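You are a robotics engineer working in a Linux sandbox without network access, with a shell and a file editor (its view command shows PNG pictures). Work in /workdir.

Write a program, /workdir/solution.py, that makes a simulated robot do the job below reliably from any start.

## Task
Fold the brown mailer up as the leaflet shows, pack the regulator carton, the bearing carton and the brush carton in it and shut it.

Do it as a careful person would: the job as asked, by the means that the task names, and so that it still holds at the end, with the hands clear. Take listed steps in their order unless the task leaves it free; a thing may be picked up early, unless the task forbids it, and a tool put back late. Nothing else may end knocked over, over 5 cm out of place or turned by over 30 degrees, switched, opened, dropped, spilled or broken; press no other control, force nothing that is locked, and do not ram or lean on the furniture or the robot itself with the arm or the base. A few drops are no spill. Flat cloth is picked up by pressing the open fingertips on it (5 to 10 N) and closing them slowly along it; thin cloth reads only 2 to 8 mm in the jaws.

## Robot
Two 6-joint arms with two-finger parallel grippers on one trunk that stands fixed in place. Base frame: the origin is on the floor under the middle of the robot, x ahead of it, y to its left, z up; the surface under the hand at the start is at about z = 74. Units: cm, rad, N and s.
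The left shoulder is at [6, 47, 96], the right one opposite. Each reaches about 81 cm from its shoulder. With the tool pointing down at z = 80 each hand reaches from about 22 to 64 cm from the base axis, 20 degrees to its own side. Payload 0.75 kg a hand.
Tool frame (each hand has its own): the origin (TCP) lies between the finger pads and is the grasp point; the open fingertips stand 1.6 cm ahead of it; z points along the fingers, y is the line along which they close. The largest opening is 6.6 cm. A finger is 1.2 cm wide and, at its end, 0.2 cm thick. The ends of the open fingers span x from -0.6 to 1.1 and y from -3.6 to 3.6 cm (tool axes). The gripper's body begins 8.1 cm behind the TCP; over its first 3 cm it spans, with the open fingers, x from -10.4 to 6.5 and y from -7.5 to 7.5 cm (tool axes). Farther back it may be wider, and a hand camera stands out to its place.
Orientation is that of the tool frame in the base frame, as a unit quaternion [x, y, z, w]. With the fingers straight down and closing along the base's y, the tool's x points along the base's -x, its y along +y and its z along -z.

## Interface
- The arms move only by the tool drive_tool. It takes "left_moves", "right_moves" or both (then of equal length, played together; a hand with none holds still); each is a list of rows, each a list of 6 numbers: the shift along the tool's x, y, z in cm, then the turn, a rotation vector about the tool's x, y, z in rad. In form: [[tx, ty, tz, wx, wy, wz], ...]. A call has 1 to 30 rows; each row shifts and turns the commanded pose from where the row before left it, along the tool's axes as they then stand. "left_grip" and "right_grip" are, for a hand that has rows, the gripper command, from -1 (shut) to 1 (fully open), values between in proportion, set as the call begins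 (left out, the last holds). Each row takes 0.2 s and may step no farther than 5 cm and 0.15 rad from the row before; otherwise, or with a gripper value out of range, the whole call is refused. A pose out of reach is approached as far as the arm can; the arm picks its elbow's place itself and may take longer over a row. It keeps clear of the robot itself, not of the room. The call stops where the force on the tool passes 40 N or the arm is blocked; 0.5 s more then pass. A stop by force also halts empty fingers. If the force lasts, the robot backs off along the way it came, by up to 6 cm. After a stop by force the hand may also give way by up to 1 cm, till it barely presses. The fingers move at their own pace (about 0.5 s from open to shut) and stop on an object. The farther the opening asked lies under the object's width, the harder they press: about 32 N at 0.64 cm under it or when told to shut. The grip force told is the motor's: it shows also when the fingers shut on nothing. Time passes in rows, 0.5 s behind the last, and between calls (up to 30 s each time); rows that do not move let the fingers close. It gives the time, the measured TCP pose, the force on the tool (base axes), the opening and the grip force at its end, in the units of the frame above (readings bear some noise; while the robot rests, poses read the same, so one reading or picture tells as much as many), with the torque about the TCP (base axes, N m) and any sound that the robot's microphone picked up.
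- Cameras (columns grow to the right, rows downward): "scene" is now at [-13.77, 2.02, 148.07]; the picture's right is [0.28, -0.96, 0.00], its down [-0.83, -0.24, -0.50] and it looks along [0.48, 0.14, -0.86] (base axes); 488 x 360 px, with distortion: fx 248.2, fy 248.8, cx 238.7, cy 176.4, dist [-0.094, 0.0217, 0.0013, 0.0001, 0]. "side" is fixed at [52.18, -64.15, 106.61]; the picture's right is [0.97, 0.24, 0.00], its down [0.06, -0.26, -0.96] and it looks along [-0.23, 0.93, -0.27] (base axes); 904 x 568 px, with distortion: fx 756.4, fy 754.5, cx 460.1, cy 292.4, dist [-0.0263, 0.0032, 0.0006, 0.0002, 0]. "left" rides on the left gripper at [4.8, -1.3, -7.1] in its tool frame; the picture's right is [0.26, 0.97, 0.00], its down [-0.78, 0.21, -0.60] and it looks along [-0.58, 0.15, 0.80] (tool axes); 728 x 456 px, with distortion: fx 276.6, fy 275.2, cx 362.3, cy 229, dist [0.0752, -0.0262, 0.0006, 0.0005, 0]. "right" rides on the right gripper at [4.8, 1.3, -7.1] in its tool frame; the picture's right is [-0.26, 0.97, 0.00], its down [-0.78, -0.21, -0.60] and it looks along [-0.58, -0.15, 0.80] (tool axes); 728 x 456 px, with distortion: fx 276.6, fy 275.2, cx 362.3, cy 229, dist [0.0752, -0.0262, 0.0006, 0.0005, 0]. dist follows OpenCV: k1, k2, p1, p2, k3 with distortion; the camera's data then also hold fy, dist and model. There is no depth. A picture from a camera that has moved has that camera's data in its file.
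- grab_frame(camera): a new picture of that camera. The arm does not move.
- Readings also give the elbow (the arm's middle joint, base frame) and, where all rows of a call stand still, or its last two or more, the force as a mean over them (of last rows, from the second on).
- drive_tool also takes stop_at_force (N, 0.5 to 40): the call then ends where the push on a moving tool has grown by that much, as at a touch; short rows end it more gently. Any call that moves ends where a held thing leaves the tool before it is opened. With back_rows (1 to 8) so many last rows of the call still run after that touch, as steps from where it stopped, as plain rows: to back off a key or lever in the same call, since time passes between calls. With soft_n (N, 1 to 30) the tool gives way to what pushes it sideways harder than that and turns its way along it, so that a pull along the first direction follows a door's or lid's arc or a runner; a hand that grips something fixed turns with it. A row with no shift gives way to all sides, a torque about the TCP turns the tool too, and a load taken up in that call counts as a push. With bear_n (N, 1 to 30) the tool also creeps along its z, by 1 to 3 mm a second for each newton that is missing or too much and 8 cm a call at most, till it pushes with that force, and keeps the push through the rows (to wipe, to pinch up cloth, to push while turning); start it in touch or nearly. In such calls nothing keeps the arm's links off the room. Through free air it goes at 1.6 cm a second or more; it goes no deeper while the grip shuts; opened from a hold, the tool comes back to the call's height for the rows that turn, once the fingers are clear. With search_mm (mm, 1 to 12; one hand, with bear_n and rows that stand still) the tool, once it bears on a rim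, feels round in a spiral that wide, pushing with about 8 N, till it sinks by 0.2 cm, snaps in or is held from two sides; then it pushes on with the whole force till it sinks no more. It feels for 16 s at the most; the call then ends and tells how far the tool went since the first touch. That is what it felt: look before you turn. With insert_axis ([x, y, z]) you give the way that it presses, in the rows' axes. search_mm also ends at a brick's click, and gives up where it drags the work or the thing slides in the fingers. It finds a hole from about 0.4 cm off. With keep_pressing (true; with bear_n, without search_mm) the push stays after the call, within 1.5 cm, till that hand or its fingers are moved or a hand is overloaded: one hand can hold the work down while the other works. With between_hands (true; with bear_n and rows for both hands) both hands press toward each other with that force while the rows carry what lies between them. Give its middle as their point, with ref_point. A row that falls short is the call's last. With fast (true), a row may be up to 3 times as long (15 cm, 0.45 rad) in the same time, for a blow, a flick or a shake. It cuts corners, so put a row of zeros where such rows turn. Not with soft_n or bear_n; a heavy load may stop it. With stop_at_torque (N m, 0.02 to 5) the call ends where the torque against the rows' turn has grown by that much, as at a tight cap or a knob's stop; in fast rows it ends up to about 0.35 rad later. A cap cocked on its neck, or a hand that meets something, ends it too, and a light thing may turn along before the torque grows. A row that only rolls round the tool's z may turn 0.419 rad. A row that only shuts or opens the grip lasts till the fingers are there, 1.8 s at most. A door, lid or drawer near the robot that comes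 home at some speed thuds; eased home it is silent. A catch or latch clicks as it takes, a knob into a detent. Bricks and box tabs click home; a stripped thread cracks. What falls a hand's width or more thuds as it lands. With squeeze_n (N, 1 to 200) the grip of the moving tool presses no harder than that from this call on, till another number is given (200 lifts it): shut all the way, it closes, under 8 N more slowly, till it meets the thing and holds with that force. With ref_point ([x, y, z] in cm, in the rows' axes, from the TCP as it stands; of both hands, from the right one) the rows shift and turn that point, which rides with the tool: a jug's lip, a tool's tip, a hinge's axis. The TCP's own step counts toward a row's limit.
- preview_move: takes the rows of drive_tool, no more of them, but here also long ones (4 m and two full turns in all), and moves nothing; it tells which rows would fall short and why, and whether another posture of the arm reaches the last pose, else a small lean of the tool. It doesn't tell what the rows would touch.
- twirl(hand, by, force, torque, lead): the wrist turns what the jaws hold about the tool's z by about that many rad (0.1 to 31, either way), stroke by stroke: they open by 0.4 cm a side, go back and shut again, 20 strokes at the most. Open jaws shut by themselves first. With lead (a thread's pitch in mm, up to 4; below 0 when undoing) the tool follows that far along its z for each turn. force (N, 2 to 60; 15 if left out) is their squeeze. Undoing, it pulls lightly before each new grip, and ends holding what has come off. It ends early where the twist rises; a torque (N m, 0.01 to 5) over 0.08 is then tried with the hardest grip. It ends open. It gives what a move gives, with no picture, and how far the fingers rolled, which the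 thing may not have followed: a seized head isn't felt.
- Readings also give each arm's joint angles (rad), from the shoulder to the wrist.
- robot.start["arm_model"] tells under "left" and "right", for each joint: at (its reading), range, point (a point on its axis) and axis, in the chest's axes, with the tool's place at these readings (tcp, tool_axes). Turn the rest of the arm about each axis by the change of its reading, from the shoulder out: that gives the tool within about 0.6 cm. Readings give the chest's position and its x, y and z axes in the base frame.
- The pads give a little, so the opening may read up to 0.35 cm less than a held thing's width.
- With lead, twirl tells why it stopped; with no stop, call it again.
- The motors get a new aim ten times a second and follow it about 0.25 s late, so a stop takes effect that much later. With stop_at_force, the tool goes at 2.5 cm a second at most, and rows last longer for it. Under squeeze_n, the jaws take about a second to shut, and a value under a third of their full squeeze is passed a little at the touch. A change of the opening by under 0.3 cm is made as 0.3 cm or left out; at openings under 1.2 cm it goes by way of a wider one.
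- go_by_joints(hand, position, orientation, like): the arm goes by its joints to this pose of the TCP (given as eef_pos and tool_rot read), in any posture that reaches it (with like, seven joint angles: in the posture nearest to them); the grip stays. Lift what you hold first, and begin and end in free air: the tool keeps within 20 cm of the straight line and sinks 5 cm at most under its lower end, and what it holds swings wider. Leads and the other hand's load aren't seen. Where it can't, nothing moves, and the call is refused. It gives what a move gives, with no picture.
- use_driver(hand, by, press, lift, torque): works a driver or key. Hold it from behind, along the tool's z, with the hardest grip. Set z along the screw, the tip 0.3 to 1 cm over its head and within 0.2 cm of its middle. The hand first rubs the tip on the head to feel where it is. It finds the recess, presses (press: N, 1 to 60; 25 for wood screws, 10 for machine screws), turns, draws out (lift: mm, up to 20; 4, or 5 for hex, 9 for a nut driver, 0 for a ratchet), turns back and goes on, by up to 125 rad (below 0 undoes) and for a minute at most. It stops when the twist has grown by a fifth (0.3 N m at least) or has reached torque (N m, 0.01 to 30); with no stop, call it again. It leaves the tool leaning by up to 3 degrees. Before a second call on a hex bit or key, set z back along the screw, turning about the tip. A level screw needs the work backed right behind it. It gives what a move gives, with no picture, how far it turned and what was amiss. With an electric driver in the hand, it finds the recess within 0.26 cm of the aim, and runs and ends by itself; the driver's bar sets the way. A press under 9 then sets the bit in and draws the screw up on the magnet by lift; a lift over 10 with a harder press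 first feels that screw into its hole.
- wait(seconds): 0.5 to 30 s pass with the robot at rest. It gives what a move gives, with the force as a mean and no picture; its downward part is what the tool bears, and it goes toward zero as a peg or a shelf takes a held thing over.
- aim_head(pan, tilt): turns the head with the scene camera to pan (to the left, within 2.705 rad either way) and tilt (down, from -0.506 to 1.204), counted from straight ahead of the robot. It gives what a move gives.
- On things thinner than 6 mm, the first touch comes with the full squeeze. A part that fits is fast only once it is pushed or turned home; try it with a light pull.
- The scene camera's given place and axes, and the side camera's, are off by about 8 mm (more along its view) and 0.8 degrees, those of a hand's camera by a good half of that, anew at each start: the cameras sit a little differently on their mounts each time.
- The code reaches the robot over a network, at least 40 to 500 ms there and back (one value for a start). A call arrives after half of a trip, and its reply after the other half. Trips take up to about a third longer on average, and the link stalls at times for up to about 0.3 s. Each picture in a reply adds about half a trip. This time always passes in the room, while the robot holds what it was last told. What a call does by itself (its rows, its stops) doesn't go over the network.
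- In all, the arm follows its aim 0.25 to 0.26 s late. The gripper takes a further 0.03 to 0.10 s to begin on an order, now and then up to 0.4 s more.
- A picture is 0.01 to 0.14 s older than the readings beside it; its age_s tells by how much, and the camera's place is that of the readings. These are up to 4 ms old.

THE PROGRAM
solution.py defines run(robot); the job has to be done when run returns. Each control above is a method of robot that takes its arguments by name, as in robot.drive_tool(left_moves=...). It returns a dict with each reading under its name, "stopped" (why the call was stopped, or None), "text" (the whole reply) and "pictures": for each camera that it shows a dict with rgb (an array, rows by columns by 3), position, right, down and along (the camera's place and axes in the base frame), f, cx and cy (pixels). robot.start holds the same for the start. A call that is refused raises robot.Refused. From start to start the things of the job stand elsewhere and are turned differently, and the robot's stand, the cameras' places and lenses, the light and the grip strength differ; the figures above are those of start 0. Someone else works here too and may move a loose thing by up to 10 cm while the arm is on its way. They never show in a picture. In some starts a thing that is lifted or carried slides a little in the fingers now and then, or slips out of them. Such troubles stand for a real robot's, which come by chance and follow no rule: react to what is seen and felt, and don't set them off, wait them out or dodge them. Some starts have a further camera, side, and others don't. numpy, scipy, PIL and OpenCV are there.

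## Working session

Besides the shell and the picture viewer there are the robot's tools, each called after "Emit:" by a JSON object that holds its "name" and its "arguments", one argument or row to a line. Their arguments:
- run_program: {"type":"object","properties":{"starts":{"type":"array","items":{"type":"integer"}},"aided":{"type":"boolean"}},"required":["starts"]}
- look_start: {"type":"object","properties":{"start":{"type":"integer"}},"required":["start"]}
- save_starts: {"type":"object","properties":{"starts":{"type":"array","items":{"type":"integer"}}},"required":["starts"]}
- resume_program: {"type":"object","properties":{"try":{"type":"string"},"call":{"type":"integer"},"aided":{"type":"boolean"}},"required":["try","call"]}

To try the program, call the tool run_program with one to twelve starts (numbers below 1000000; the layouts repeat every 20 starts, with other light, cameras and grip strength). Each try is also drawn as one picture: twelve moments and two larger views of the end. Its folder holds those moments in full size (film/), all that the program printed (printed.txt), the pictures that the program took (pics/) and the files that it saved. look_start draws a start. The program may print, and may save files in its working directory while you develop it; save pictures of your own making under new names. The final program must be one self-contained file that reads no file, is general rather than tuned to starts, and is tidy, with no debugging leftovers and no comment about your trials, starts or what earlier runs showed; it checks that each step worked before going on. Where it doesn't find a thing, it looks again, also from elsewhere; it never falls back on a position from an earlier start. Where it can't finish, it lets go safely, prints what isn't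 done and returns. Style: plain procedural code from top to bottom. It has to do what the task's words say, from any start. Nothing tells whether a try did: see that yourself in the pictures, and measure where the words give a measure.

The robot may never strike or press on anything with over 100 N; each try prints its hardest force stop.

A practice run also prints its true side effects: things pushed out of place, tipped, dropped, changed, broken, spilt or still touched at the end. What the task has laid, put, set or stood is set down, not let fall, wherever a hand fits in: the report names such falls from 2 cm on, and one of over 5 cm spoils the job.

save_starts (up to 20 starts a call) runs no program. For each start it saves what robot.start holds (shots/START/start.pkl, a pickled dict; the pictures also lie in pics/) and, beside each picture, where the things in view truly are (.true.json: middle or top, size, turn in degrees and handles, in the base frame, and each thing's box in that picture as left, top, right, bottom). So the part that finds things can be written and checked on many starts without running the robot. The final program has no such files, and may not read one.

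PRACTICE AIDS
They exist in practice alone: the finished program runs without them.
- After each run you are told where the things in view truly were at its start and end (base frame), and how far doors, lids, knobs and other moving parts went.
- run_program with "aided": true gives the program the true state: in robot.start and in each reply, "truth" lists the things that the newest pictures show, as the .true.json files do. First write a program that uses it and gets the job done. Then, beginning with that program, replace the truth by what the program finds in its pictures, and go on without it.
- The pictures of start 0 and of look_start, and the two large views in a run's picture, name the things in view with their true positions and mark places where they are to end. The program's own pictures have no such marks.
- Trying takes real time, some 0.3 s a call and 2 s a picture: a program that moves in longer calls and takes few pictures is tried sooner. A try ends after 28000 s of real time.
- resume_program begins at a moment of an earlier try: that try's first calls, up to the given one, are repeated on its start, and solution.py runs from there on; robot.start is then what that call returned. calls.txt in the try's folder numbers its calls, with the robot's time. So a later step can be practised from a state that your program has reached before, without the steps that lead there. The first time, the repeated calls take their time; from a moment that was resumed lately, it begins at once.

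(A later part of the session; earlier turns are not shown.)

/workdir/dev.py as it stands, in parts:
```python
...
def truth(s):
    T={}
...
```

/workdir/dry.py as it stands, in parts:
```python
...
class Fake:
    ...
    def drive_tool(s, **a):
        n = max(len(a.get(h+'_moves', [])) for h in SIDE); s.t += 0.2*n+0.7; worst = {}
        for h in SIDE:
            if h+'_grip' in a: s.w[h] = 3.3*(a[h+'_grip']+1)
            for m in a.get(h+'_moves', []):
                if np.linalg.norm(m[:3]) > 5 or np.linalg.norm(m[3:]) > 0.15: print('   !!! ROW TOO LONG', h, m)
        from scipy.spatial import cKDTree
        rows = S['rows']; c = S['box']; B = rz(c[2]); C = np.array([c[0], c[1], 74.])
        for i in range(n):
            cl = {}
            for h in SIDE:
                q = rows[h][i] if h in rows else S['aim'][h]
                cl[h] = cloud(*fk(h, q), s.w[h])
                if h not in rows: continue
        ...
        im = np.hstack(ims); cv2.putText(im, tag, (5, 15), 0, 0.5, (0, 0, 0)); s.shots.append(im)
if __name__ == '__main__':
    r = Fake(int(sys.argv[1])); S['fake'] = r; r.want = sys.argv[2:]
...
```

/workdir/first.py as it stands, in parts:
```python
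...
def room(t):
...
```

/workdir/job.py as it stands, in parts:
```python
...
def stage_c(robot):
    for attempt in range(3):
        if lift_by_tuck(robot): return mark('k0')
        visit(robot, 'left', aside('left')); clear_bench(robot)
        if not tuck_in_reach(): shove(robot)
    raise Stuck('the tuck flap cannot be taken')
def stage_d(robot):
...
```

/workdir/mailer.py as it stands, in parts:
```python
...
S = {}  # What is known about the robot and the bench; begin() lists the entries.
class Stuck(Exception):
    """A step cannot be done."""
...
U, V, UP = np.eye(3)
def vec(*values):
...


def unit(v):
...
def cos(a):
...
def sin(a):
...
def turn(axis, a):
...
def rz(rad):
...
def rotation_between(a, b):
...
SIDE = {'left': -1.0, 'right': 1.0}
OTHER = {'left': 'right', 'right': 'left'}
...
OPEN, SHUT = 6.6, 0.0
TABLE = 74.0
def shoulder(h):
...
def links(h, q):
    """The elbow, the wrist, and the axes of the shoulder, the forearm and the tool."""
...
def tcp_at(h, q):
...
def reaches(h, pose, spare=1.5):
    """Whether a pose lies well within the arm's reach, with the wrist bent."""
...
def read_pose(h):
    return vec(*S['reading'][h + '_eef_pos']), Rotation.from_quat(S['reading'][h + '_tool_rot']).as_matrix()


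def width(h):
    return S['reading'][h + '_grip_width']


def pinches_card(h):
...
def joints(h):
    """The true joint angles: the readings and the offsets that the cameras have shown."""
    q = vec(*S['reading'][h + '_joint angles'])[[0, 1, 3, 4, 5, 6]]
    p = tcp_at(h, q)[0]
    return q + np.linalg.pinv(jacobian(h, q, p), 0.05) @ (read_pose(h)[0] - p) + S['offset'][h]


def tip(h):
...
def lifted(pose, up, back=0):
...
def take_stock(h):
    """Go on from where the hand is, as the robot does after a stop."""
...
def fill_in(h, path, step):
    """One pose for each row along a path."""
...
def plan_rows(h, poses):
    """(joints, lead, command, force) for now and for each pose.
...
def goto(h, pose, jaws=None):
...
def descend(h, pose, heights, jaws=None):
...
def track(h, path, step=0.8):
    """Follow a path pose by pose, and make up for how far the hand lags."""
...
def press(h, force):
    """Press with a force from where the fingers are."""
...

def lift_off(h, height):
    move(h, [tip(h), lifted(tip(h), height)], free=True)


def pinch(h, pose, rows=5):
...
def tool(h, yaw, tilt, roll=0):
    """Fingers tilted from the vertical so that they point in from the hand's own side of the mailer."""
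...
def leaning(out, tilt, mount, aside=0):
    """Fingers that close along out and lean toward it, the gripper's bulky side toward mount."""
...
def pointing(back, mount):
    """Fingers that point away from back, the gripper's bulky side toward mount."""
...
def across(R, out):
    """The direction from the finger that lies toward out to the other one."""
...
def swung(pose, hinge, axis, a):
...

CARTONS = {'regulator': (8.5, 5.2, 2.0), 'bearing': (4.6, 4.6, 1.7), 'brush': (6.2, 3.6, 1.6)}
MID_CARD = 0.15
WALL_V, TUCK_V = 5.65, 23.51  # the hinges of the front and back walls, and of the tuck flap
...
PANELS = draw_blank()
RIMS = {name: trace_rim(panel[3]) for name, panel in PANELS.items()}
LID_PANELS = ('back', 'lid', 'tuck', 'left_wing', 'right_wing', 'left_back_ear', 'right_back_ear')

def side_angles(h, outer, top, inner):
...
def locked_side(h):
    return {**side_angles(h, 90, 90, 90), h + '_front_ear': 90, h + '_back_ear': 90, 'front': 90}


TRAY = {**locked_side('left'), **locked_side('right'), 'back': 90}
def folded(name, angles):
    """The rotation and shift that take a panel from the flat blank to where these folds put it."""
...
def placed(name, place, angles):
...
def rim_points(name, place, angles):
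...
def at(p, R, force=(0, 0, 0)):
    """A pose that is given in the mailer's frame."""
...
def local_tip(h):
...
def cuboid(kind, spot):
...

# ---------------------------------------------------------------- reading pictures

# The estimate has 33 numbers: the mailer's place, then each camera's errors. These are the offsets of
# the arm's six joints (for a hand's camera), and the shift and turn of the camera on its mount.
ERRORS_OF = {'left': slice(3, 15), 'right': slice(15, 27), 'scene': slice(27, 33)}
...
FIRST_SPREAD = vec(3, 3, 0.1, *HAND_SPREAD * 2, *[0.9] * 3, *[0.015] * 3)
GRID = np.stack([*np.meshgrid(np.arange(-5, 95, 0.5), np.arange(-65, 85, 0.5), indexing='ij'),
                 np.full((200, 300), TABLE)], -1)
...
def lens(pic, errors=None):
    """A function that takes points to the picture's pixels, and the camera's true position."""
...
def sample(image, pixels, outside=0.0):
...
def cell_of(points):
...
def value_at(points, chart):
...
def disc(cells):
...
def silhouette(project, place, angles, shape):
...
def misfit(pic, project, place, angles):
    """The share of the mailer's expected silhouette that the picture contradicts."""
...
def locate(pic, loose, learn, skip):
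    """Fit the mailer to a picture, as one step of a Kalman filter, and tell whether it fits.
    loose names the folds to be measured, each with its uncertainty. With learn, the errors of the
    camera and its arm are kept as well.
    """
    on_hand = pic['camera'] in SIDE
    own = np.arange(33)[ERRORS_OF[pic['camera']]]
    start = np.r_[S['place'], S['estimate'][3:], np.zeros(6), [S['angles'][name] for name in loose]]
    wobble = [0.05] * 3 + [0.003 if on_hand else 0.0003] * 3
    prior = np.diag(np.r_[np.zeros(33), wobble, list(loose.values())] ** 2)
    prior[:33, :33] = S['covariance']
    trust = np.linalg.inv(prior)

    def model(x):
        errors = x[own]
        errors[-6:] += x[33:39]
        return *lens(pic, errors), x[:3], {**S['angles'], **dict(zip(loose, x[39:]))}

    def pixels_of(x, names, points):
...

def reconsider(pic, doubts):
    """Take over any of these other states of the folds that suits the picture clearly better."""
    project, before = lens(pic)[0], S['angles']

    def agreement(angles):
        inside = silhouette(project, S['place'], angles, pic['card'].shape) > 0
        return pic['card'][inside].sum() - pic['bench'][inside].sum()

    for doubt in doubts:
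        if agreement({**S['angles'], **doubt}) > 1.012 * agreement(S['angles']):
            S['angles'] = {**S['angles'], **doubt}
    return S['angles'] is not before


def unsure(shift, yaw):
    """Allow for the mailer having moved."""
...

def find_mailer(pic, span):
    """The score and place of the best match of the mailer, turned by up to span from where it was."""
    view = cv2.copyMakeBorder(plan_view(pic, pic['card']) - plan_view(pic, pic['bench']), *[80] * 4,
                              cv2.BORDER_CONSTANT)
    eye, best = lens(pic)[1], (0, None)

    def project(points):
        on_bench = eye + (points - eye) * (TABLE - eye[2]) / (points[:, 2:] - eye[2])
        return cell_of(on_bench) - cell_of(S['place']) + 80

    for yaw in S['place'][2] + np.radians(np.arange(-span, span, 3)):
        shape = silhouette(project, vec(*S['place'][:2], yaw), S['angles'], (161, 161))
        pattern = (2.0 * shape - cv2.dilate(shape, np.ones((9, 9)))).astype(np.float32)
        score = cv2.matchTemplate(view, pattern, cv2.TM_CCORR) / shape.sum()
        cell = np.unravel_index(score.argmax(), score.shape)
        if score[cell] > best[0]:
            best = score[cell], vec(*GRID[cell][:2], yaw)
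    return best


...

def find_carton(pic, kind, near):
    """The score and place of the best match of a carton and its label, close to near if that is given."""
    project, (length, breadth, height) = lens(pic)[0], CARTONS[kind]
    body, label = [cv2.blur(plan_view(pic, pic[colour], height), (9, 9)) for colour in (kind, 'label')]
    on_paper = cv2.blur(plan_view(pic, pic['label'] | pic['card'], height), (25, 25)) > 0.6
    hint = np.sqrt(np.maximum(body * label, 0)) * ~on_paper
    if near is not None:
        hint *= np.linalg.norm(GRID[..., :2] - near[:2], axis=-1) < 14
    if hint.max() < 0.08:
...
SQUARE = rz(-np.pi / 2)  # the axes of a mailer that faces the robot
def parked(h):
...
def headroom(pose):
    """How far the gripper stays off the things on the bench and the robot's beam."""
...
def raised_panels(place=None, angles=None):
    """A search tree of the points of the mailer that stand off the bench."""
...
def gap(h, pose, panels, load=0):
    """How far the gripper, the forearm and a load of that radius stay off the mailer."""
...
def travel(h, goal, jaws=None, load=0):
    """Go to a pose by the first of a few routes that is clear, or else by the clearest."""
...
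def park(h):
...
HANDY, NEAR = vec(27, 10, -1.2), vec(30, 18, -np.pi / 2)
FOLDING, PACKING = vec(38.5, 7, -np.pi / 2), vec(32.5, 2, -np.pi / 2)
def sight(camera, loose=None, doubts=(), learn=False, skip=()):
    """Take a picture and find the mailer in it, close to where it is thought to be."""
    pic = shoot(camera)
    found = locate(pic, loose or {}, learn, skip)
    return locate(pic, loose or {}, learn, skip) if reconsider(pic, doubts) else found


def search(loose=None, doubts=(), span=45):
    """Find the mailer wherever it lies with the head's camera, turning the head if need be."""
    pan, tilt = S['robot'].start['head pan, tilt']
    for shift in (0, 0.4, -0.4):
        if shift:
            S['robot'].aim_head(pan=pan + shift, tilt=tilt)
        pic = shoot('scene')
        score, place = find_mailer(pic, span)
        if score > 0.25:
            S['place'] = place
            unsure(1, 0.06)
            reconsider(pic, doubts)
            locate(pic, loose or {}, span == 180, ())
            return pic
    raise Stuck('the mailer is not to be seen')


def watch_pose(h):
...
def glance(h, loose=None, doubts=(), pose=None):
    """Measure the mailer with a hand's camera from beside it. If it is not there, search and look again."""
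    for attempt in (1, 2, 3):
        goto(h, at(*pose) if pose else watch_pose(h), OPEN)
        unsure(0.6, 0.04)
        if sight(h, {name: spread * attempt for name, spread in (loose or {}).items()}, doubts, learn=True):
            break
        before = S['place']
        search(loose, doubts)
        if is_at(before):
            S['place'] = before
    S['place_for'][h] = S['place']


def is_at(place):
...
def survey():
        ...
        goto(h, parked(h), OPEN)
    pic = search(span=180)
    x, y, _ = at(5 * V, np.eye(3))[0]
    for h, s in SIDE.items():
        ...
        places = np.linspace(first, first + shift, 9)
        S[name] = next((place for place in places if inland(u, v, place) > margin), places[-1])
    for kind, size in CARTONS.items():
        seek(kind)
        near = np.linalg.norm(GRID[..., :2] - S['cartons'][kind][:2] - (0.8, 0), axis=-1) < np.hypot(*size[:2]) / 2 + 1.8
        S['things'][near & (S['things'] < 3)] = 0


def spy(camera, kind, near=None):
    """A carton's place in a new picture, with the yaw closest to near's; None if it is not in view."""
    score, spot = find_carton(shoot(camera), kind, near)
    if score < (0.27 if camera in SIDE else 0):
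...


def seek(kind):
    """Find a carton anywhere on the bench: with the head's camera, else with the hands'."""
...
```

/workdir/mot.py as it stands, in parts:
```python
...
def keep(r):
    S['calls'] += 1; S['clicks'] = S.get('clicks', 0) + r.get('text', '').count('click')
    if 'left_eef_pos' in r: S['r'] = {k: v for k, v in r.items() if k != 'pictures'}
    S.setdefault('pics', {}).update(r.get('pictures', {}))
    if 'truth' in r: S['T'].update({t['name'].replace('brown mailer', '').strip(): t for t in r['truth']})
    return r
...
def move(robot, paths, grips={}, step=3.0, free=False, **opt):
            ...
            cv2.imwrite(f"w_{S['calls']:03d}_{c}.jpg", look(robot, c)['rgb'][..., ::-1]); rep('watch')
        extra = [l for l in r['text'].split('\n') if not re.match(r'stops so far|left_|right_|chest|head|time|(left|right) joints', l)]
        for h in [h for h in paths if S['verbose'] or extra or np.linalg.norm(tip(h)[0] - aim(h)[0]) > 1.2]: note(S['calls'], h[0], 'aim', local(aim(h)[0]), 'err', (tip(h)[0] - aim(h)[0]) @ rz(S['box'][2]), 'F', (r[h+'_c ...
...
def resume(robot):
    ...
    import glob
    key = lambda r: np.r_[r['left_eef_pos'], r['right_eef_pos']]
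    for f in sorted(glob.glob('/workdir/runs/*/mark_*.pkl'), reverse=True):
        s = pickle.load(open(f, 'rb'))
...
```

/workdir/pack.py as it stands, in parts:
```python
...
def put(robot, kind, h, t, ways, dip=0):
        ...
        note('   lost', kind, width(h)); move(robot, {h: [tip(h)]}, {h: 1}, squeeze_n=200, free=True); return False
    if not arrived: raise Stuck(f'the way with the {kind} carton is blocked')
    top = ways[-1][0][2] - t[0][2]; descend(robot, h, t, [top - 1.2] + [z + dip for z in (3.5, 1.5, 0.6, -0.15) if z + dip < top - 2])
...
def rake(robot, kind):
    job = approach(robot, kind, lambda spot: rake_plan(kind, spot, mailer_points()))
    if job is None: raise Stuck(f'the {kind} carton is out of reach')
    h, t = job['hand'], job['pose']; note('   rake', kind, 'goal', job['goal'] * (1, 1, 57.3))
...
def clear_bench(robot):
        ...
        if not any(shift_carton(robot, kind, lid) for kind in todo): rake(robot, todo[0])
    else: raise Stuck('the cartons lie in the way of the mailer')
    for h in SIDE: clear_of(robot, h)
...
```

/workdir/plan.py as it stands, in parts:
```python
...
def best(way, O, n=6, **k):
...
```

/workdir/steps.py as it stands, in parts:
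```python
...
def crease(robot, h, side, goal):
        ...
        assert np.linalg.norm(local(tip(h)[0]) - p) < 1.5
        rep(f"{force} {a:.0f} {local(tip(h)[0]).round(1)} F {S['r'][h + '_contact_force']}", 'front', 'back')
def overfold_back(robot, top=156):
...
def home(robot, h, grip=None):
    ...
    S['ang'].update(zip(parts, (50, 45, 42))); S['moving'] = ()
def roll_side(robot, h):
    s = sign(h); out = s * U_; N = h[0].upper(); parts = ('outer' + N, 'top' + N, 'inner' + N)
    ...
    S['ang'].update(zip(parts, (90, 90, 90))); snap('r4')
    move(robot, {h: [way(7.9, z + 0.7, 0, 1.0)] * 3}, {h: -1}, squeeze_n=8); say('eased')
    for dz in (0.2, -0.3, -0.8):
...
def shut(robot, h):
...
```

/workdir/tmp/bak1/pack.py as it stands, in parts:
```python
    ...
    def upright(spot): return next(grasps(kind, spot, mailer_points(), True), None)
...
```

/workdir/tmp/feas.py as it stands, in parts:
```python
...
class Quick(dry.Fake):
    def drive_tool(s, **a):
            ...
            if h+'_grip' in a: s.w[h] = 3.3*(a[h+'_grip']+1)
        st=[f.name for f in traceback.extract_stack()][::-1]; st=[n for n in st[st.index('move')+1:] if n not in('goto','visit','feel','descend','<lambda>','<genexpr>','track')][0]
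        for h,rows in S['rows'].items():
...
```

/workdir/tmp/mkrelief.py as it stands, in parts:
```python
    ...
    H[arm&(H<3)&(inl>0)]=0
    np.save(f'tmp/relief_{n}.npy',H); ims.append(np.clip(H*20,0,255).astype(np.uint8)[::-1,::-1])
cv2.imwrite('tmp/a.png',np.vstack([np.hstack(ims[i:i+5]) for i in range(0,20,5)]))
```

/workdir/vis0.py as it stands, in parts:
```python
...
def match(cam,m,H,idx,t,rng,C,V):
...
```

```bash
cd /workdir && python - <<'E'
s=open('mailer.py').read()
s=s.replace("def search(loose=None, doubts=(), span=45):","def search(loose=None, doubts=(), span=45, learn=False):").replace("locate(pic, loose or {}, span == 180, ())","locate(pic, loose or {}, learn, ())").replace("pic = search(span=180)","pic = search(span=180, learn=True)")
i=s.index("    for kind, size in CARTONS.items():\n        seek(kind)"); j=s.index("\n\ndef spy(")
s=s[:i]+s[j:]
s=s.replace("places[-1])\n\n\n\ndef spy","places[-1])\n\n\ndef spy")
open('mailer.py','w').write(s)
E
cat >> mailer.py <<'EOF'

# ---------------------------------------------------------------- handling the cartons

SLOTS = {'regulator': (-2.2, 0.1, 0.3), 'bearing': (-2.8, -1.5, 2.3), 'brush': (3.1, -0.8, 0.3)}
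SKEWS = {'regulator': (0,), 'bearing': (0, -10, 10), 'brush': (0, -12, 12, -22, 22)}
PACKING_V = -1.5  # where the fingers enter the tray, so that the gripper misses the lid


def paint(chart, points, value=1):
    cv2.fillConvexPoly(chart, cv2.convexHull((cell_of(points) * 4).round().astype(np.int32)), value, shift=2)


def chart_cartons(but=None):
    S['heights'] = S['things'].copy()
    for kind, spot in S['cartons'].items():
        if kind != but:
            paint(S['heights'], cuboid(kind, spot), CARTONS[kind][2])


def footprints(kind, spots, ends=0.0, sides=0.0):
    """Points that cover a carton at each of these places, with a margin at its ends and its sides."""
    half = vec(*CARTONS[kind][:2]) / 2 + (ends, sides)
    u, v = (vec(*product(np.linspace(-1, 1, 11), np.linspace(-1, 1, 9))) * half).T
    c, s = np.cos(spots[:, 2:]), np.sin(spots[:, 2:])
    return np.stack([spots[:, :1] + c * u - s * v, spots[:, 1:2] + s * u + c * v], -1)


def on_bench(kind, spots):
    return (value_at(spots, S['inland']) > 2.8) & (value_at(footprints(kind, spots), S['inland']).min(1) > -1)


def free_spots(kind, banned):
    """All places where a carton and the fingers beside it have room."""
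    chart_cartons(but=kind)
    taken = ((S['heights'] > 0.5) | (banned > 0) | (S['inland'] < 0)).astype(np.uint8)
    free = cv2.dilate(taken, disc(int(2 * CARTONS[kind][1]) | 1)) == 0
    spots = vec(*[(x, y, yaw) for x, y, _ in GRID[::2, ::2][free[::2, ::2]] if x < 72
                  for yaw in np.radians(np.arange(-180, 180, 22.5))]).reshape(-1, 3)
    spots = spots[on_bench(kind, spots) & (value_at(footprints(kind, spots, 1.1, 1.1), banned).max(1) < 0.5)]
    return spots[value_at(footprints(kind, spots, 1.2, 2), S['heights']).max(1) < 0.5]


def astride(yaw, lean, mount, tilt=0):
    """Fingers on either side of a carton, the hand leaning along it."""
    along = rz(yaw)[:, 0]
    return turn(along, tilt) @ pointing(UP * cos(lean) + along * sin(lean), along * mount)


def over(pose):
    return lifted(pose, 3, 5)


def workable(h, pose, panels, spare=1.3):
    return all(reaches(h, p, spare) and headroom(p) > 0.9 and gap(h, p, panels) > 0.8 for p in (pose, over(pose)))


def grasp_pose(job, spot):
    """The hand's pose with the carton at this place."""
    p = vec(*spot[:2], job['height']) + job['along'] * rz(spot[2])[:, 0]
    return p, astride(spot[2], job['lean'], job['mount'], job['tilt'])


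def grasps(kind, spot):
    """The ways to take a carton, the most upright and square ones first."""
    chart_cartons(but=kind)
    panels, (length, breadth, _) = raised_panels(), CARTONS[kind]
    ways = product((0, 12, 22, 30, 38, 45), SKEWS[kind], (0, -8, 8), range(0, 360, 90 if length == breadth else 180),
                   (-1, 1), SIDE)
    for lean, skew, tilt, yaw, mount, h in sorted(ways, key=lambda way: way[0] + 2 * abs(way[1]) + 4 * abs(way[2])):
        job = dict(hand=h, lean=lean, mount=mount, tilt=tilt, height=TABLE + 0.65 + 0.5 * sin(lean),
                   along=(SLOTS[kind][1] - PACKING_V) * mount - 0.7 * sin(lean))
        p, R = job['pose'] = grasp_pose(job, spot + UP * np.radians(yaw + skew))
        fingers = p + np.outer((-1, 1), R[:, 1]) * (breadth / 2 + 0.8)
        if workable(h, job['pose'], panels) and value_at(fingers, S['heights']).max() < 1.5:
            yield job


def plan_shift(kind, spot, banned):
    """A grasp and a place near by where the carton is out of the way and can be fetched again later."""
    spots, jobs, tried = free_spots(kind, banned), [], set()
    obstacles = raised_panels(), raised_panels(S['packing'], TRAY)
    for job in grasps(kind, spot):
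        h, lean = job['hand'], job['lean']
        if (h, lean, job['mount']) in tried:
            continue
        tried.add((h, lean, job['mount']))
        to_arm = shoulder(h)[:2] - spots[:, :2]
        far = np.linalg.norm(to_arm, axis=1)
        facing = (to_arm[:, 0] * np.cos(spots[:, 2]) + to_arm[:, 1] * np.sin(spots[:, 2])) / far
        cost = np.linalg.norm(spots[:, :2] - spot[:2], axis=1) + 0.7 * np.maximum(far - 54, 0) + 0.3 * lean - 2 * facing
        order = np.argsort(cost)
        for i in order[(far < 58.5 + 21 * sin(lean) * facing)[order]][:500]:
            if all(workable(h, grasp_pose(job, spots[i]), panels, 2) for panels in obstacles):
                jobs.append(dict(job, goal=spots[i], cost=cost[i]))
                break
    return min(jobs, key=lambda job: job['cost'], default=None)


def plan_rake(kind, spot):
    """A way to draw a carton 8 cm closer with a fingertip on its top."""
    chart_cartons(but=kind)
    panels = raised_panels()
    for heights, lean, aside, h in product((S['heights'], S['things']), (20, 28, 35, 42, 48),
                                           (0, 15, -15, 30, -30, 45, -45), SIDE):
        yaw = np.arctan2(*(shoulder(h)[:2] - spot[:2])[::-1]) + np.radians(aside)
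        pose = vec(*spot[:2], TABLE + CARTONS[kind][2] + 0.5), astride(yaw, lean, -1)
        end = pose[0] + 8 * rz(yaw)[:, 0], astride(yaw, lean - 8, -1)
        lane = spot + np.outer((3, 5.5, 8), rz(yaw)[:, 0])
        if (workable(h, pose, panels, 1.0) and workable(h, end, panels, 1.0) and on_bench(kind, lane).all()
                and value_at(footprints(kind, lane, 0.5, 0.5), heights).max() < 0.5):
            return dict(hand=h, pose=pose, end=end, goal=lane[-1])
    return None


def approach(kind, plan):
    """Bring a hand over a carton and plan anew from its camera's view. None if there is no plan."""
    for _ in range(6):
        spot = S['cartons'][kind]
        job = plan(spot)
        if job is None:
            return None
        h, higher = job['hand'], lifted(job['pose'], 3, 11)
        chart_cartons()
        park(OTHER[h])
        travel(h, over(job['pose']), OPEN)
        seen = spy(h, kind, spot)
        if seen is None and reaches(h, higher, 0.5):
            move(h, [higher], free=True)
            seen = spy(h, kind, spot)
            move(h, [over(job['pose'])], free=True)
        if seen is None:
            seek(kind)
            continue
        S['cartons'][kind] = seen
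        job = plan(seen)
        if (job and job['hand'] == h and np.linalg.norm(over(job['pose'])[0] - tip(h)[0]) < 2.5
                and np.linalg.norm(rotation_between(job['pose'][1], tip(h)[1])) < 0.5):
            return job
    raise Stuck(f'there is no steady view of the {kind} carton')


def holds(h, kind):
    return abs(width(h) - CARTONS[kind][1] + 0.1) < 0.55


def pick(kind, job):
    """Grip a carton and lift it a little; let go and back off if that fails."""
    h, pose = job['hand'], job['pose']
    descend(h, pose, (3.5, 2.0, 0.9, 0), min(OPEN, CARTONS[kind][1] + 2.2))
    if tip(h)[0][2] < pose[0][2] + 0.6:
        move(h, [tip(h)] * 6, SHUT, squeeze_n=25)
        job['height'] = tip(h)[0][2]
        if holds(h, kind) and move(h, [lifted(pose, 4.6)], step=1.2, free=True) and holds(h, kind):
            S['carrier'] = h
            return True
    move(h, [tip(h)] * 3 + [over(pose)], OPEN, free=True, squeeze_n=200)
    return False


def put(kind, h, pose, way, dip=0):
    """Carry a carton along a way, set it down at a pose, and tell whether it was in the fingers till then.

    A carton that hangs lower at one end by dip is pressed level between loosened fingers.
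    """
    arrived = travel(h, way[0], load=CARTONS[kind][0] / 2) and move(h, way, step=2.5, free=True)
    if holds(h, kind):
        if not arrived:
            raise Stuck(f'the way with the {kind} carton is blocked')
        top = way[-1][0][2] - pose[0][2]
        descend(h, pose, [top - 1.2] + [z + dip for z in (3.5, 1.5, 0.6, -0.15) if z + dip < top - 2])
        if dip > 0.3:
            move(h, [aim(h)] * 2, SHUT, squeeze_n=7)
            for force in (6, 10):
                if tip(h)[0][2] > pose[0][2] + 0.1:
                    move(h, [(*pose[:2], -force * UP)], step=0.4)
    done = holds(h, kind)
    if done:
        move(h, [aim(h)[:2]] * 3 + [lifted(pose, 2)], CARTONS[kind][1] + 0.6, step=1)
    S['carrier'] = None
    move(h, [way[-1]], CARTONS[kind][1] + 0.6, free=True, squeeze_n=200)
    return done


def rake(kind):
    job = approach(kind, lambda spot: plan_rake(kind, spot))
    if job is None:
        raise Stuck(f'the {kind} carton is out of reach')
    h = job['hand']
    descend(h, job['pose'], (3, 1.5, 0.5), SHUT)
    move(h, [(*lifted(pose, -0.3), -7 * UP) for pose in (job['pose'], job['end'])], step=0.8)
    move(h, [lifted(aim(h), 3)], free=True)
    move(h, [lifted(aim(h), 1, 5)], OPEN, free=True)
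    seen = spy(h, kind, job['goal'])
    S['cartons'][kind] = job['goal'] if seen is None else seen


def shift_carton(kind, banned):
    """Try to move a carton out of a zone; False if no hand has a way to."""
    job = approach(kind, lambda spot: plan_shift(kind, spot, banned))
    if job and pick(kind, job):
        pose = grasp_pose(job, job['goal'])
        if put(kind, job['hand'], pose, [lifted(pose, 4.6)]):
            S['cartons'][kind] = job['goal']
        else:
            seek(kind)
    return job is not None


def swept_zone():
    """Where the blank will pass on its way to the folding place, and where the hands will work there."""
    def paint_strip(place, us, vs):
        paint(zone, vec(*product(us, vs, (0,))) @ rz(place[2]).T + place)

    zone, start = np.zeros(GRID.shape[:2], np.uint8), S['place']
    if not tuck_in_reach():
        paint_strip(start, (20, 27), (-5, 3))
        start = HANDY
    stops = S['place'], start, vec(*NEAR[:2], start[2]), NEAR, S['folding']
    for a, b in zip(stops, stops[1:]):
        for place, name in product(np.linspace(a, b, 16), PANELS):
            if a is not NEAR or name not in LID_PANELS:
                paint(zone, rim_points(name, place, {'tuck': 80}))
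    paint_strip(S['folding'], (-25.5, 25.5), (-6.5, 6.5))
    paint_strip(S['folding'], (-16.5, 16.5), (-15, 10.5))
    return zone


def clear_bench():
    """Move the cartons that lie where the blank has to go."""
    for kind, size in CARTONS.items():
        seek(kind)
        distance = np.linalg.norm(GRID[..., :2] - S['cartons'][kind][:2] - (0.8, 0), axis=-1)
        S['things'][(distance < np.hypot(*size[:2]) / 2 + 1.8) & (S['things'] < 3)] = 0
    search()
    zone = swept_zone()
    banned = zone.copy()
    for name in PANELS:
        paint(banned, rim_points(name, S['place'], {}))
    for _ in range(9):
        todo = [kind for kind, spot in S['cartons'].items()
                if value_at(footprints(kind, spot[None], 0.7, 0.7), zone).max() > 0.5]
        if not todo:
            chart_cartons()
            for h in SIDE:
                park(h)
            return
        todo.sort(key=lambda kind: min(np.linalg.norm((S['cartons'][kind] - shoulder(h))[:2]) for h in SIDE))
        if not any(shift_carton(kind, banned) for kind in todo):
            rake(todo[0])
    raise Stuck('the cartons lie in the way of the mailer')


def seen_in_tray(h, kind):
    """How many square centimetres of a carton's colour a hand's camera sees in the tray."""
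    pic = shoot(h)
    points = vec(*product(np.arange(-7.5, 7.5, 0.25), np.arange(-5, 5, 0.25), (SLOTS[kind][2] + CARTONS[kind][2],)))
    return sample(pic[kind], lens(pic)[0](points @ rz(S['place'][2]).T + vec(*S['place'][:2], TABLE))).sum() / 16


def pack(kind):
    """Fetch a carton and set it in its slot. The hand comes in upright, whatever its lean at the grasp."""
    u, v, z = SLOTS[kind]
    R = leaning(U, 0, -V)
    for _ in range(7):
        job = approach(kind, lambda spot: next(grasps(kind, spot), None))
        if job is None:
            rake(kind)
        elif pick(kind, job):
            h, lean = job['hand'], job['lean']
            S['place'] = S['place_for'][h]
            low = job['height'] - TABLE - 0.6 * (1 - cos(lean))
            dip = (CARTONS[kind][0] / 2 + (v - PACKING_V) * job['mount']) * sin(lean) - 1.3 * (1 - cos(lean))
            way = [at(p + (low + dip) * UP, R) for p in (vec(SIDE[h] * 19, -3, 4), vec(SIDE[h] * 16, -3, 8.3),
                                                         vec(SIDE[h] * 3, PACKING_V, 8.3), vec(u, PACKING_V, 7.6))]
            done = put(kind, h, at(vec(u, PACKING_V, z + low), R), way, dip)
            done = seen_in_tray(h, kind) > 2 or done
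            move(h, way[::-1], free=True)
            if done:
                del S['cartons'][kind]
                return
            seek(kind)
    raise Stuck(f'the {kind} carton does not stay in the fingers')


# ---------------------------------------------------------------- getting under the flat panels

# For the panels that are pried up: a point of the free edge, the way out from the hinge, the length,
# and where the gripper's bulky side points, and its lean that way.
EDGES = {'tuck': (vec(-2, 29.72, 0), V, 6.21, U, 0), 'front': (vec(-3, -12.55, 0), -V, 6.9, -U, 0),
         'left_inner': (vec(-23.18, -1.2, 0), -U, 6.78, V, 0), 'right_inner': (vec(23.18, -1.2, 0), U, 6.78, V, -12)}
PRIED = 9  # the angle from which a finger gets under a panel


def rock(h, panel):
    """Clamp a flat panel between a finger on it by its hinge and one at its edge, and tip it up.

    The crease then keeps it a little off the bench. The clamp holds only close to the hinge, so the
    hand is set down again by the edge that it has felt if the jaws close too far.
    """
    edge, out, length, mount, aside = EDGES[panel]
    for tilt, spare, heights in ((2.2, 0.42, (3, 1.9, 1.0)), (1.7, 0.28, (1.0, 0.8)), (1.2, 0.28, (1.0, 0.8))):
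        R = leaning(out, tilt, mount, aside)
        p = edge + spare * out + across(R, out) * OPEN / 2
        descend(h, at(p, R), heights, OPEN)
        move(h, [at(p + 0.1 * UP, R, -4 * UP)], step=0.45)
        press(h, -17 * UP)
        move(h, [aim(h)] * 3, SHUT, squeeze_n=13)
        level, span = local_tip(h), width(h)
        edge = edge + out * ((level - edge) @ out + span / 2)
        if not 3 < span < length - 0.85 or tilt < 1.5:
            break
        move(h, [aim(h)] * 2, OPEN)
        lift_off(h, 1.2)
    if span > 4.5:
        hinge = edge - length * out + level[2] * UP
        move(h, [at(*swung((level, R), hinge, np.cross(out, UP), a), -17 * UP - 3 * out) for a in range(4, 49, 4)])
    S['angles'][panel] = 14 if width(h) > max(4.5, span - 0.5) else 4
    move(h, [aim(h)[:2]] * 2 + [lifted(aim(h), 2.5), at(p + 6 * UP, R)], OPEN, free=True, squeeze_n=200)


def by_inner_wall(h, v, a, r):
    """A pinch on the inner wall, r from its hinge, with that wall raised by a."""
    out = SIDE[h] * U
    hinge = 16.4 * out + vec(0, v, MID_CARD)
    return swung((hinge + r * out, leaning(out, 90, V)), hinge, np.cross(out, UP), a)


def bend_overhang(h):
    """Bend up an inner wall that juts out over the bench's edge, with one finger under it."""
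    s = SIDE[h]
    above, before, level, under = [at(vec(s * u, -3.5, z), leaning(s * U, 62, V))
                                   for u, z in ((25.5, 9), (24.5, 3), (24, 1.2), (20.4, 1.2))]
    goto(h, above, OPEN)
    move(h, [before], free=True)
    move(h, [level, under], step=1)
    move(h, [at(*by_inner_wall(h, -3.5, 28, 4.4))], step=0.5)
    S['angles'][h + '_inner'] = 14 if pinch(h, aim(h)) else 4
    move(h, [at(*by_inner_wall(h, -3.5, a, 4.4)) for a in (35, 42, 50)])
    move(h, [at(*by_inner_wall(h, -3.5, 40, r)) for r in (4.4, 4.4, 4.4, 10)], OPEN, free=True)


def pry(h, panel):
    """See to it that the front wall or an inner wall stands off the bench."""
    edge, out, _, mount, aside = EDGES[panel]
    for _ in range(5):
        glance(h, {'back': 8, 'lid': 3, 'tuck': 10, panel: 12})
        if S['angles'][panel] > PRIED:
            return
        if panel != 'front' and inland(SIDE[h] * 21.6, -3.5, S['place']) < -1.6:
            bend_overhang(h)
        else:
            goto(h, at(edge - 3 * out + 7 * UP, leaning(out, 0, mount, aside)), OPEN)
            rock(h, panel)
    raise Stuck(f'the {panel.replace("_", " ")} wall does not come off the bench')


def scoop(h, panel, hinge, R, depth):
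    """Get an open finger under a pried panel, push it upright and pinch it depth below its edge."""
    _, out, length, _, _ = EDGES[panel]
    first = S['angles'][panel]
    drop = np.clip(length * sin(first) - 0.6, 0.8, 1.6)

    def by_edge(a, spare):
        return at(hinge + out * (length * cos(a) + spare - OPEN / 2) + UP * max(0.6, length * sin(a) - drop), R)

    goto(h, lifted(by_edge(first, 1.0), 6), OPEN)
    descend(h, by_edge(first, 1.0), (2, 0))
    move(h, [by_edge(a, np.interp(a, (50, 76), (-0.5, 0.2))) for a in np.linspace(first, 76, 9)], step=0.7)
    grip = at(hinge + UP * (length - depth), R)
    move(h, [at(hinge + UP * (length - drop - 0.3), R), grip], 2.4, step=0.7)
    if pinch(h, grip, 4):
        return True
    move(h, [tip(h)] * 3 + [lifted(tip(h), 5)], OPEN, free=True)
    return False


# ---------------------------------------------------------------- bringing the blank into place

def hold_down(h, u, v, R, force=32):
    move(h, [at(vec(u, v, 3), R), at(vec(u, v, 1.2), R)], SHUT, free=True)
    move(h, [at(vec(u, v, 0.5), R, -8 * UP)], step=0.4)
    press(h, -force * UP)


def steady(h):
    """Hold the flat blank down at the best of the points that the hand reaches."""
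    points = [(14, -3), (14, 3), (6, -3), (6, 3), (0, -3), (3, -10), (-2, -10)]
    ways = product(points, (15, 25, 32, 38, 44), (0, 20, -20, 40, -40), (90, 60, 120, 30, 0))
    for (u, v), tilt, aside, roll in sorted(ways, key=lambda way: 12 * points.index(way[0]) + way[1] + abs(way[2]) / 4):
        p = at(vec(u, v, 0.3), np.eye(3))[0]
        away = turn(UP, aside) @ unit((p - shoulder(h)) * (1, 1, 0))
        R = pointing(UP * cos(tilt) - away * sin(tilt), away) @ rz(np.radians(roll))
        if (reaches(h, (p, R), 2.5) and headroom((p, R)) > 0.8
                and value_at(p + 2 * vec(U, -U, V, -V), S['heights']).max() < 1):
            goto(h, lifted((p, R), 8.7), SHUT)
            hold_down(h, u, v, rz(S['place'][2]).T @ R, 28)
            return
    raise Stuck('there is no place to hold the blank down')


def haul(h, grip, stops, lift):
    """Slide the mailer through these places by a part that the hand pinches."""
    path = []
    for goal in stops:
        for place in np.linspace(S['place'], goal, 2 + int(abs(goal - S['place'])[2] / 0.15))[1:]:
            S['place'] = place
            path.append(at(grip[0] + lift * UP, grip[1]))
    move(h, path + [at(*grip)] * 3, step=1.2)
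    unsure(1.5, 0.1)


def drag(goal, arrived):
    """Move the blank toward a place by its right inner wall, until arrived() says that it will do."""
    h = 'right'
    for _ in range(4):
        if arrived():
            return
        pry(h, 'right_inner')
        grip = by_inner_wall(h, -1.2, 42, 4.9)
        goto(h, at(*by_inner_wall(h, -1.2, 50, 11)), OPEN)
        move(h, [at(*by_inner_wall(h, -1.2, 42, 8.5))], free=True)
        move(h, [at(*grip)], step=1.2)
        if pinch(h, aim(h)):
            haul(h, grip, [goal], 0.3)
        move(h, [at(*grip)] * 3 + [at(*by_inner_wall(h, -1.2, 45, 11))], OPEN, free=True)
        search({'right_inner': 8})
    if not arrived():
        raise Stuck('the blank does not come to where the hands can fold it')


def tuck_in_reach():
    return all(reaches('left', at(p, leaning(V, 0, U)), 2) for p in (vec(-2, 27, 0), vec(4.3, 27.3, 1)))


def by_tuck(a, u, lean, length=TUCK_V - WALL_V, r=3.1):
    """A pinch on the tuck flap from above, with back wall and lid raised together by a."""
    hinge = vec(u, WALL_V + length * cos(a), MID_CARD + length * sin(a))
    return hinge + r * vec(0, -sin(lean), cos(lean)), turn(U, lean) @ leaning(V, 0, U)


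def take_flat_tuck():
    """Pry the tuck flap up and pinch it with the left hand, while the right one holds the blank."""
    before, taken = S['place'], False
    steady('right')
    for _ in range(7):
        glance('left', {'tuck': 12}, pose=(EDGES['tuck'][0] + vec(0, -3, 9), leaning(V, 5, U)))
        if np.linalg.norm(S['place'] - before) > 3:
            break
        if S['angles']['tuck'] < PRIED:
            rock('left', 'tuck')
            continue
        taken = scoop('left', 'tuck', vec(4.3, TUCK_V, MID_CARD), leaning(V, 0, U), 3.7)
        if taken:
            break
    lift_off('right', 6)
    goto('right', parked('right'))
    return taken


def fetch_blank():
    """Draw the blank to the robot by its tuck flap and keep hold of that."""
    h = 'left'
    for _ in range(4):
        drag(HANDY, tuck_in_reach)
        if take_flat_tuck():
            move(h, [at(*by_tuck(15, 4.3, 5))], step=1)
            haul(h, by_tuck(15, 4.3, 5), [vec(*NEAR[:2], S['place'][2]), NEAR], 0)
            if pinches_card(h):
                S['angles'].update(back=8, lid=6, tuck=80)
                return
            S['angles']['tuck'] = 30
            move(h, [tip(h)] * 3 + [lifted(tip(h), 8)], OPEN, free=True)
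        goto(h, parked(h), OPEN)
        clear_bench()
    raise Stuck('the tuck flap cannot be taken')


def place_blank():
    """Raise the back wall by the tuck flap, then slide the blank to the folding place.

    A pull along the lid keeps it straight, so that only the back wall's crease gives.
    """
    h, holder = 'left', 'right'
    sight('scene', {'back': 4, 'lid': 6}, skip=('tuck',))
    goto(holder, at(vec(19, 0, 9), tool(holder, 0, 42)), OPEN)
    sight(holder, {'back': 4, 'lid': 6}, skip=('tuck',))
    hold_down(holder, 13.5, 1.5, tool(holder, 0, 42))
    u, lean = local_tip(h)[0], 5
    for a, new_lean, pull in ([(a, 0, 4) for a in range(26, 104, 11)]
                              + [(114, 9, 4), (125, 20, 4), (105, 8, 3), (85, 10, 2), (75, 18, 2), (66, 24, 0)]):
        length, lean = np.linalg.norm(local_tip(h)[1:] - by_tuck(0, 0, lean, 0)[0][1:]), new_lean
        move(h, [at(*by_tuck(a, u, lean, length), pull * vec(0, cos(a), sin(a)))], step=1.5)
    lift_off(holder, 8)
    goto(holder, (vec(*S['folding'][:2], 91) - (2, 21, 0), SQUARE @ tool(holder, 0, 28, 90)), OPEN)
    if pinches_card(h):
        haul(h, by_tuck(66, u, 26, length), [S['folding']], 0.2)
    move(h, [aim(h)] * 3 + [at(*by_tuck(66, u, 28, length, 8.5))], OPEN, free=True)
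    S['angles'].update(back=52, lid=2, tuck=15)
    goto(h, at(vec(-12, 2, 24), tool(h, 0, 24, 45)))
    loose, doubts = {'back': 8, 'lid': 5, 'tuck': 20}, [{'back': 30}, {'back': 10}]
    if not sight('scene', loose, doubts):
        search(loose, doubts)
    drag(S['folding'], lambda: np.linalg.norm((S['place'] - S['folding']) * (1.5, 1, 20)) < 3)


def pry_panels():
    """Pry up the panels that are needed later, while all around them still lies flat."""
    pry('right', 'right_inner')
    pry('left', 'left_inner')
    pry('left', 'front')


# ---------------------------------------------------------------- front and back walls, ears

# A crease springs back by some 65 degrees, so each wall and ear is folded far past upright.

def on_wall(side, a, r, u, off):
    """A point r up the front (side -1) or back (side 1) wall at angle a, and off outside it."""
    return vec(u, side * (WALL_V + r * cos(a) + off * sin(a)), MID_CARD + r * sin(a) - off * cos(a))


def into_wall(side, a):
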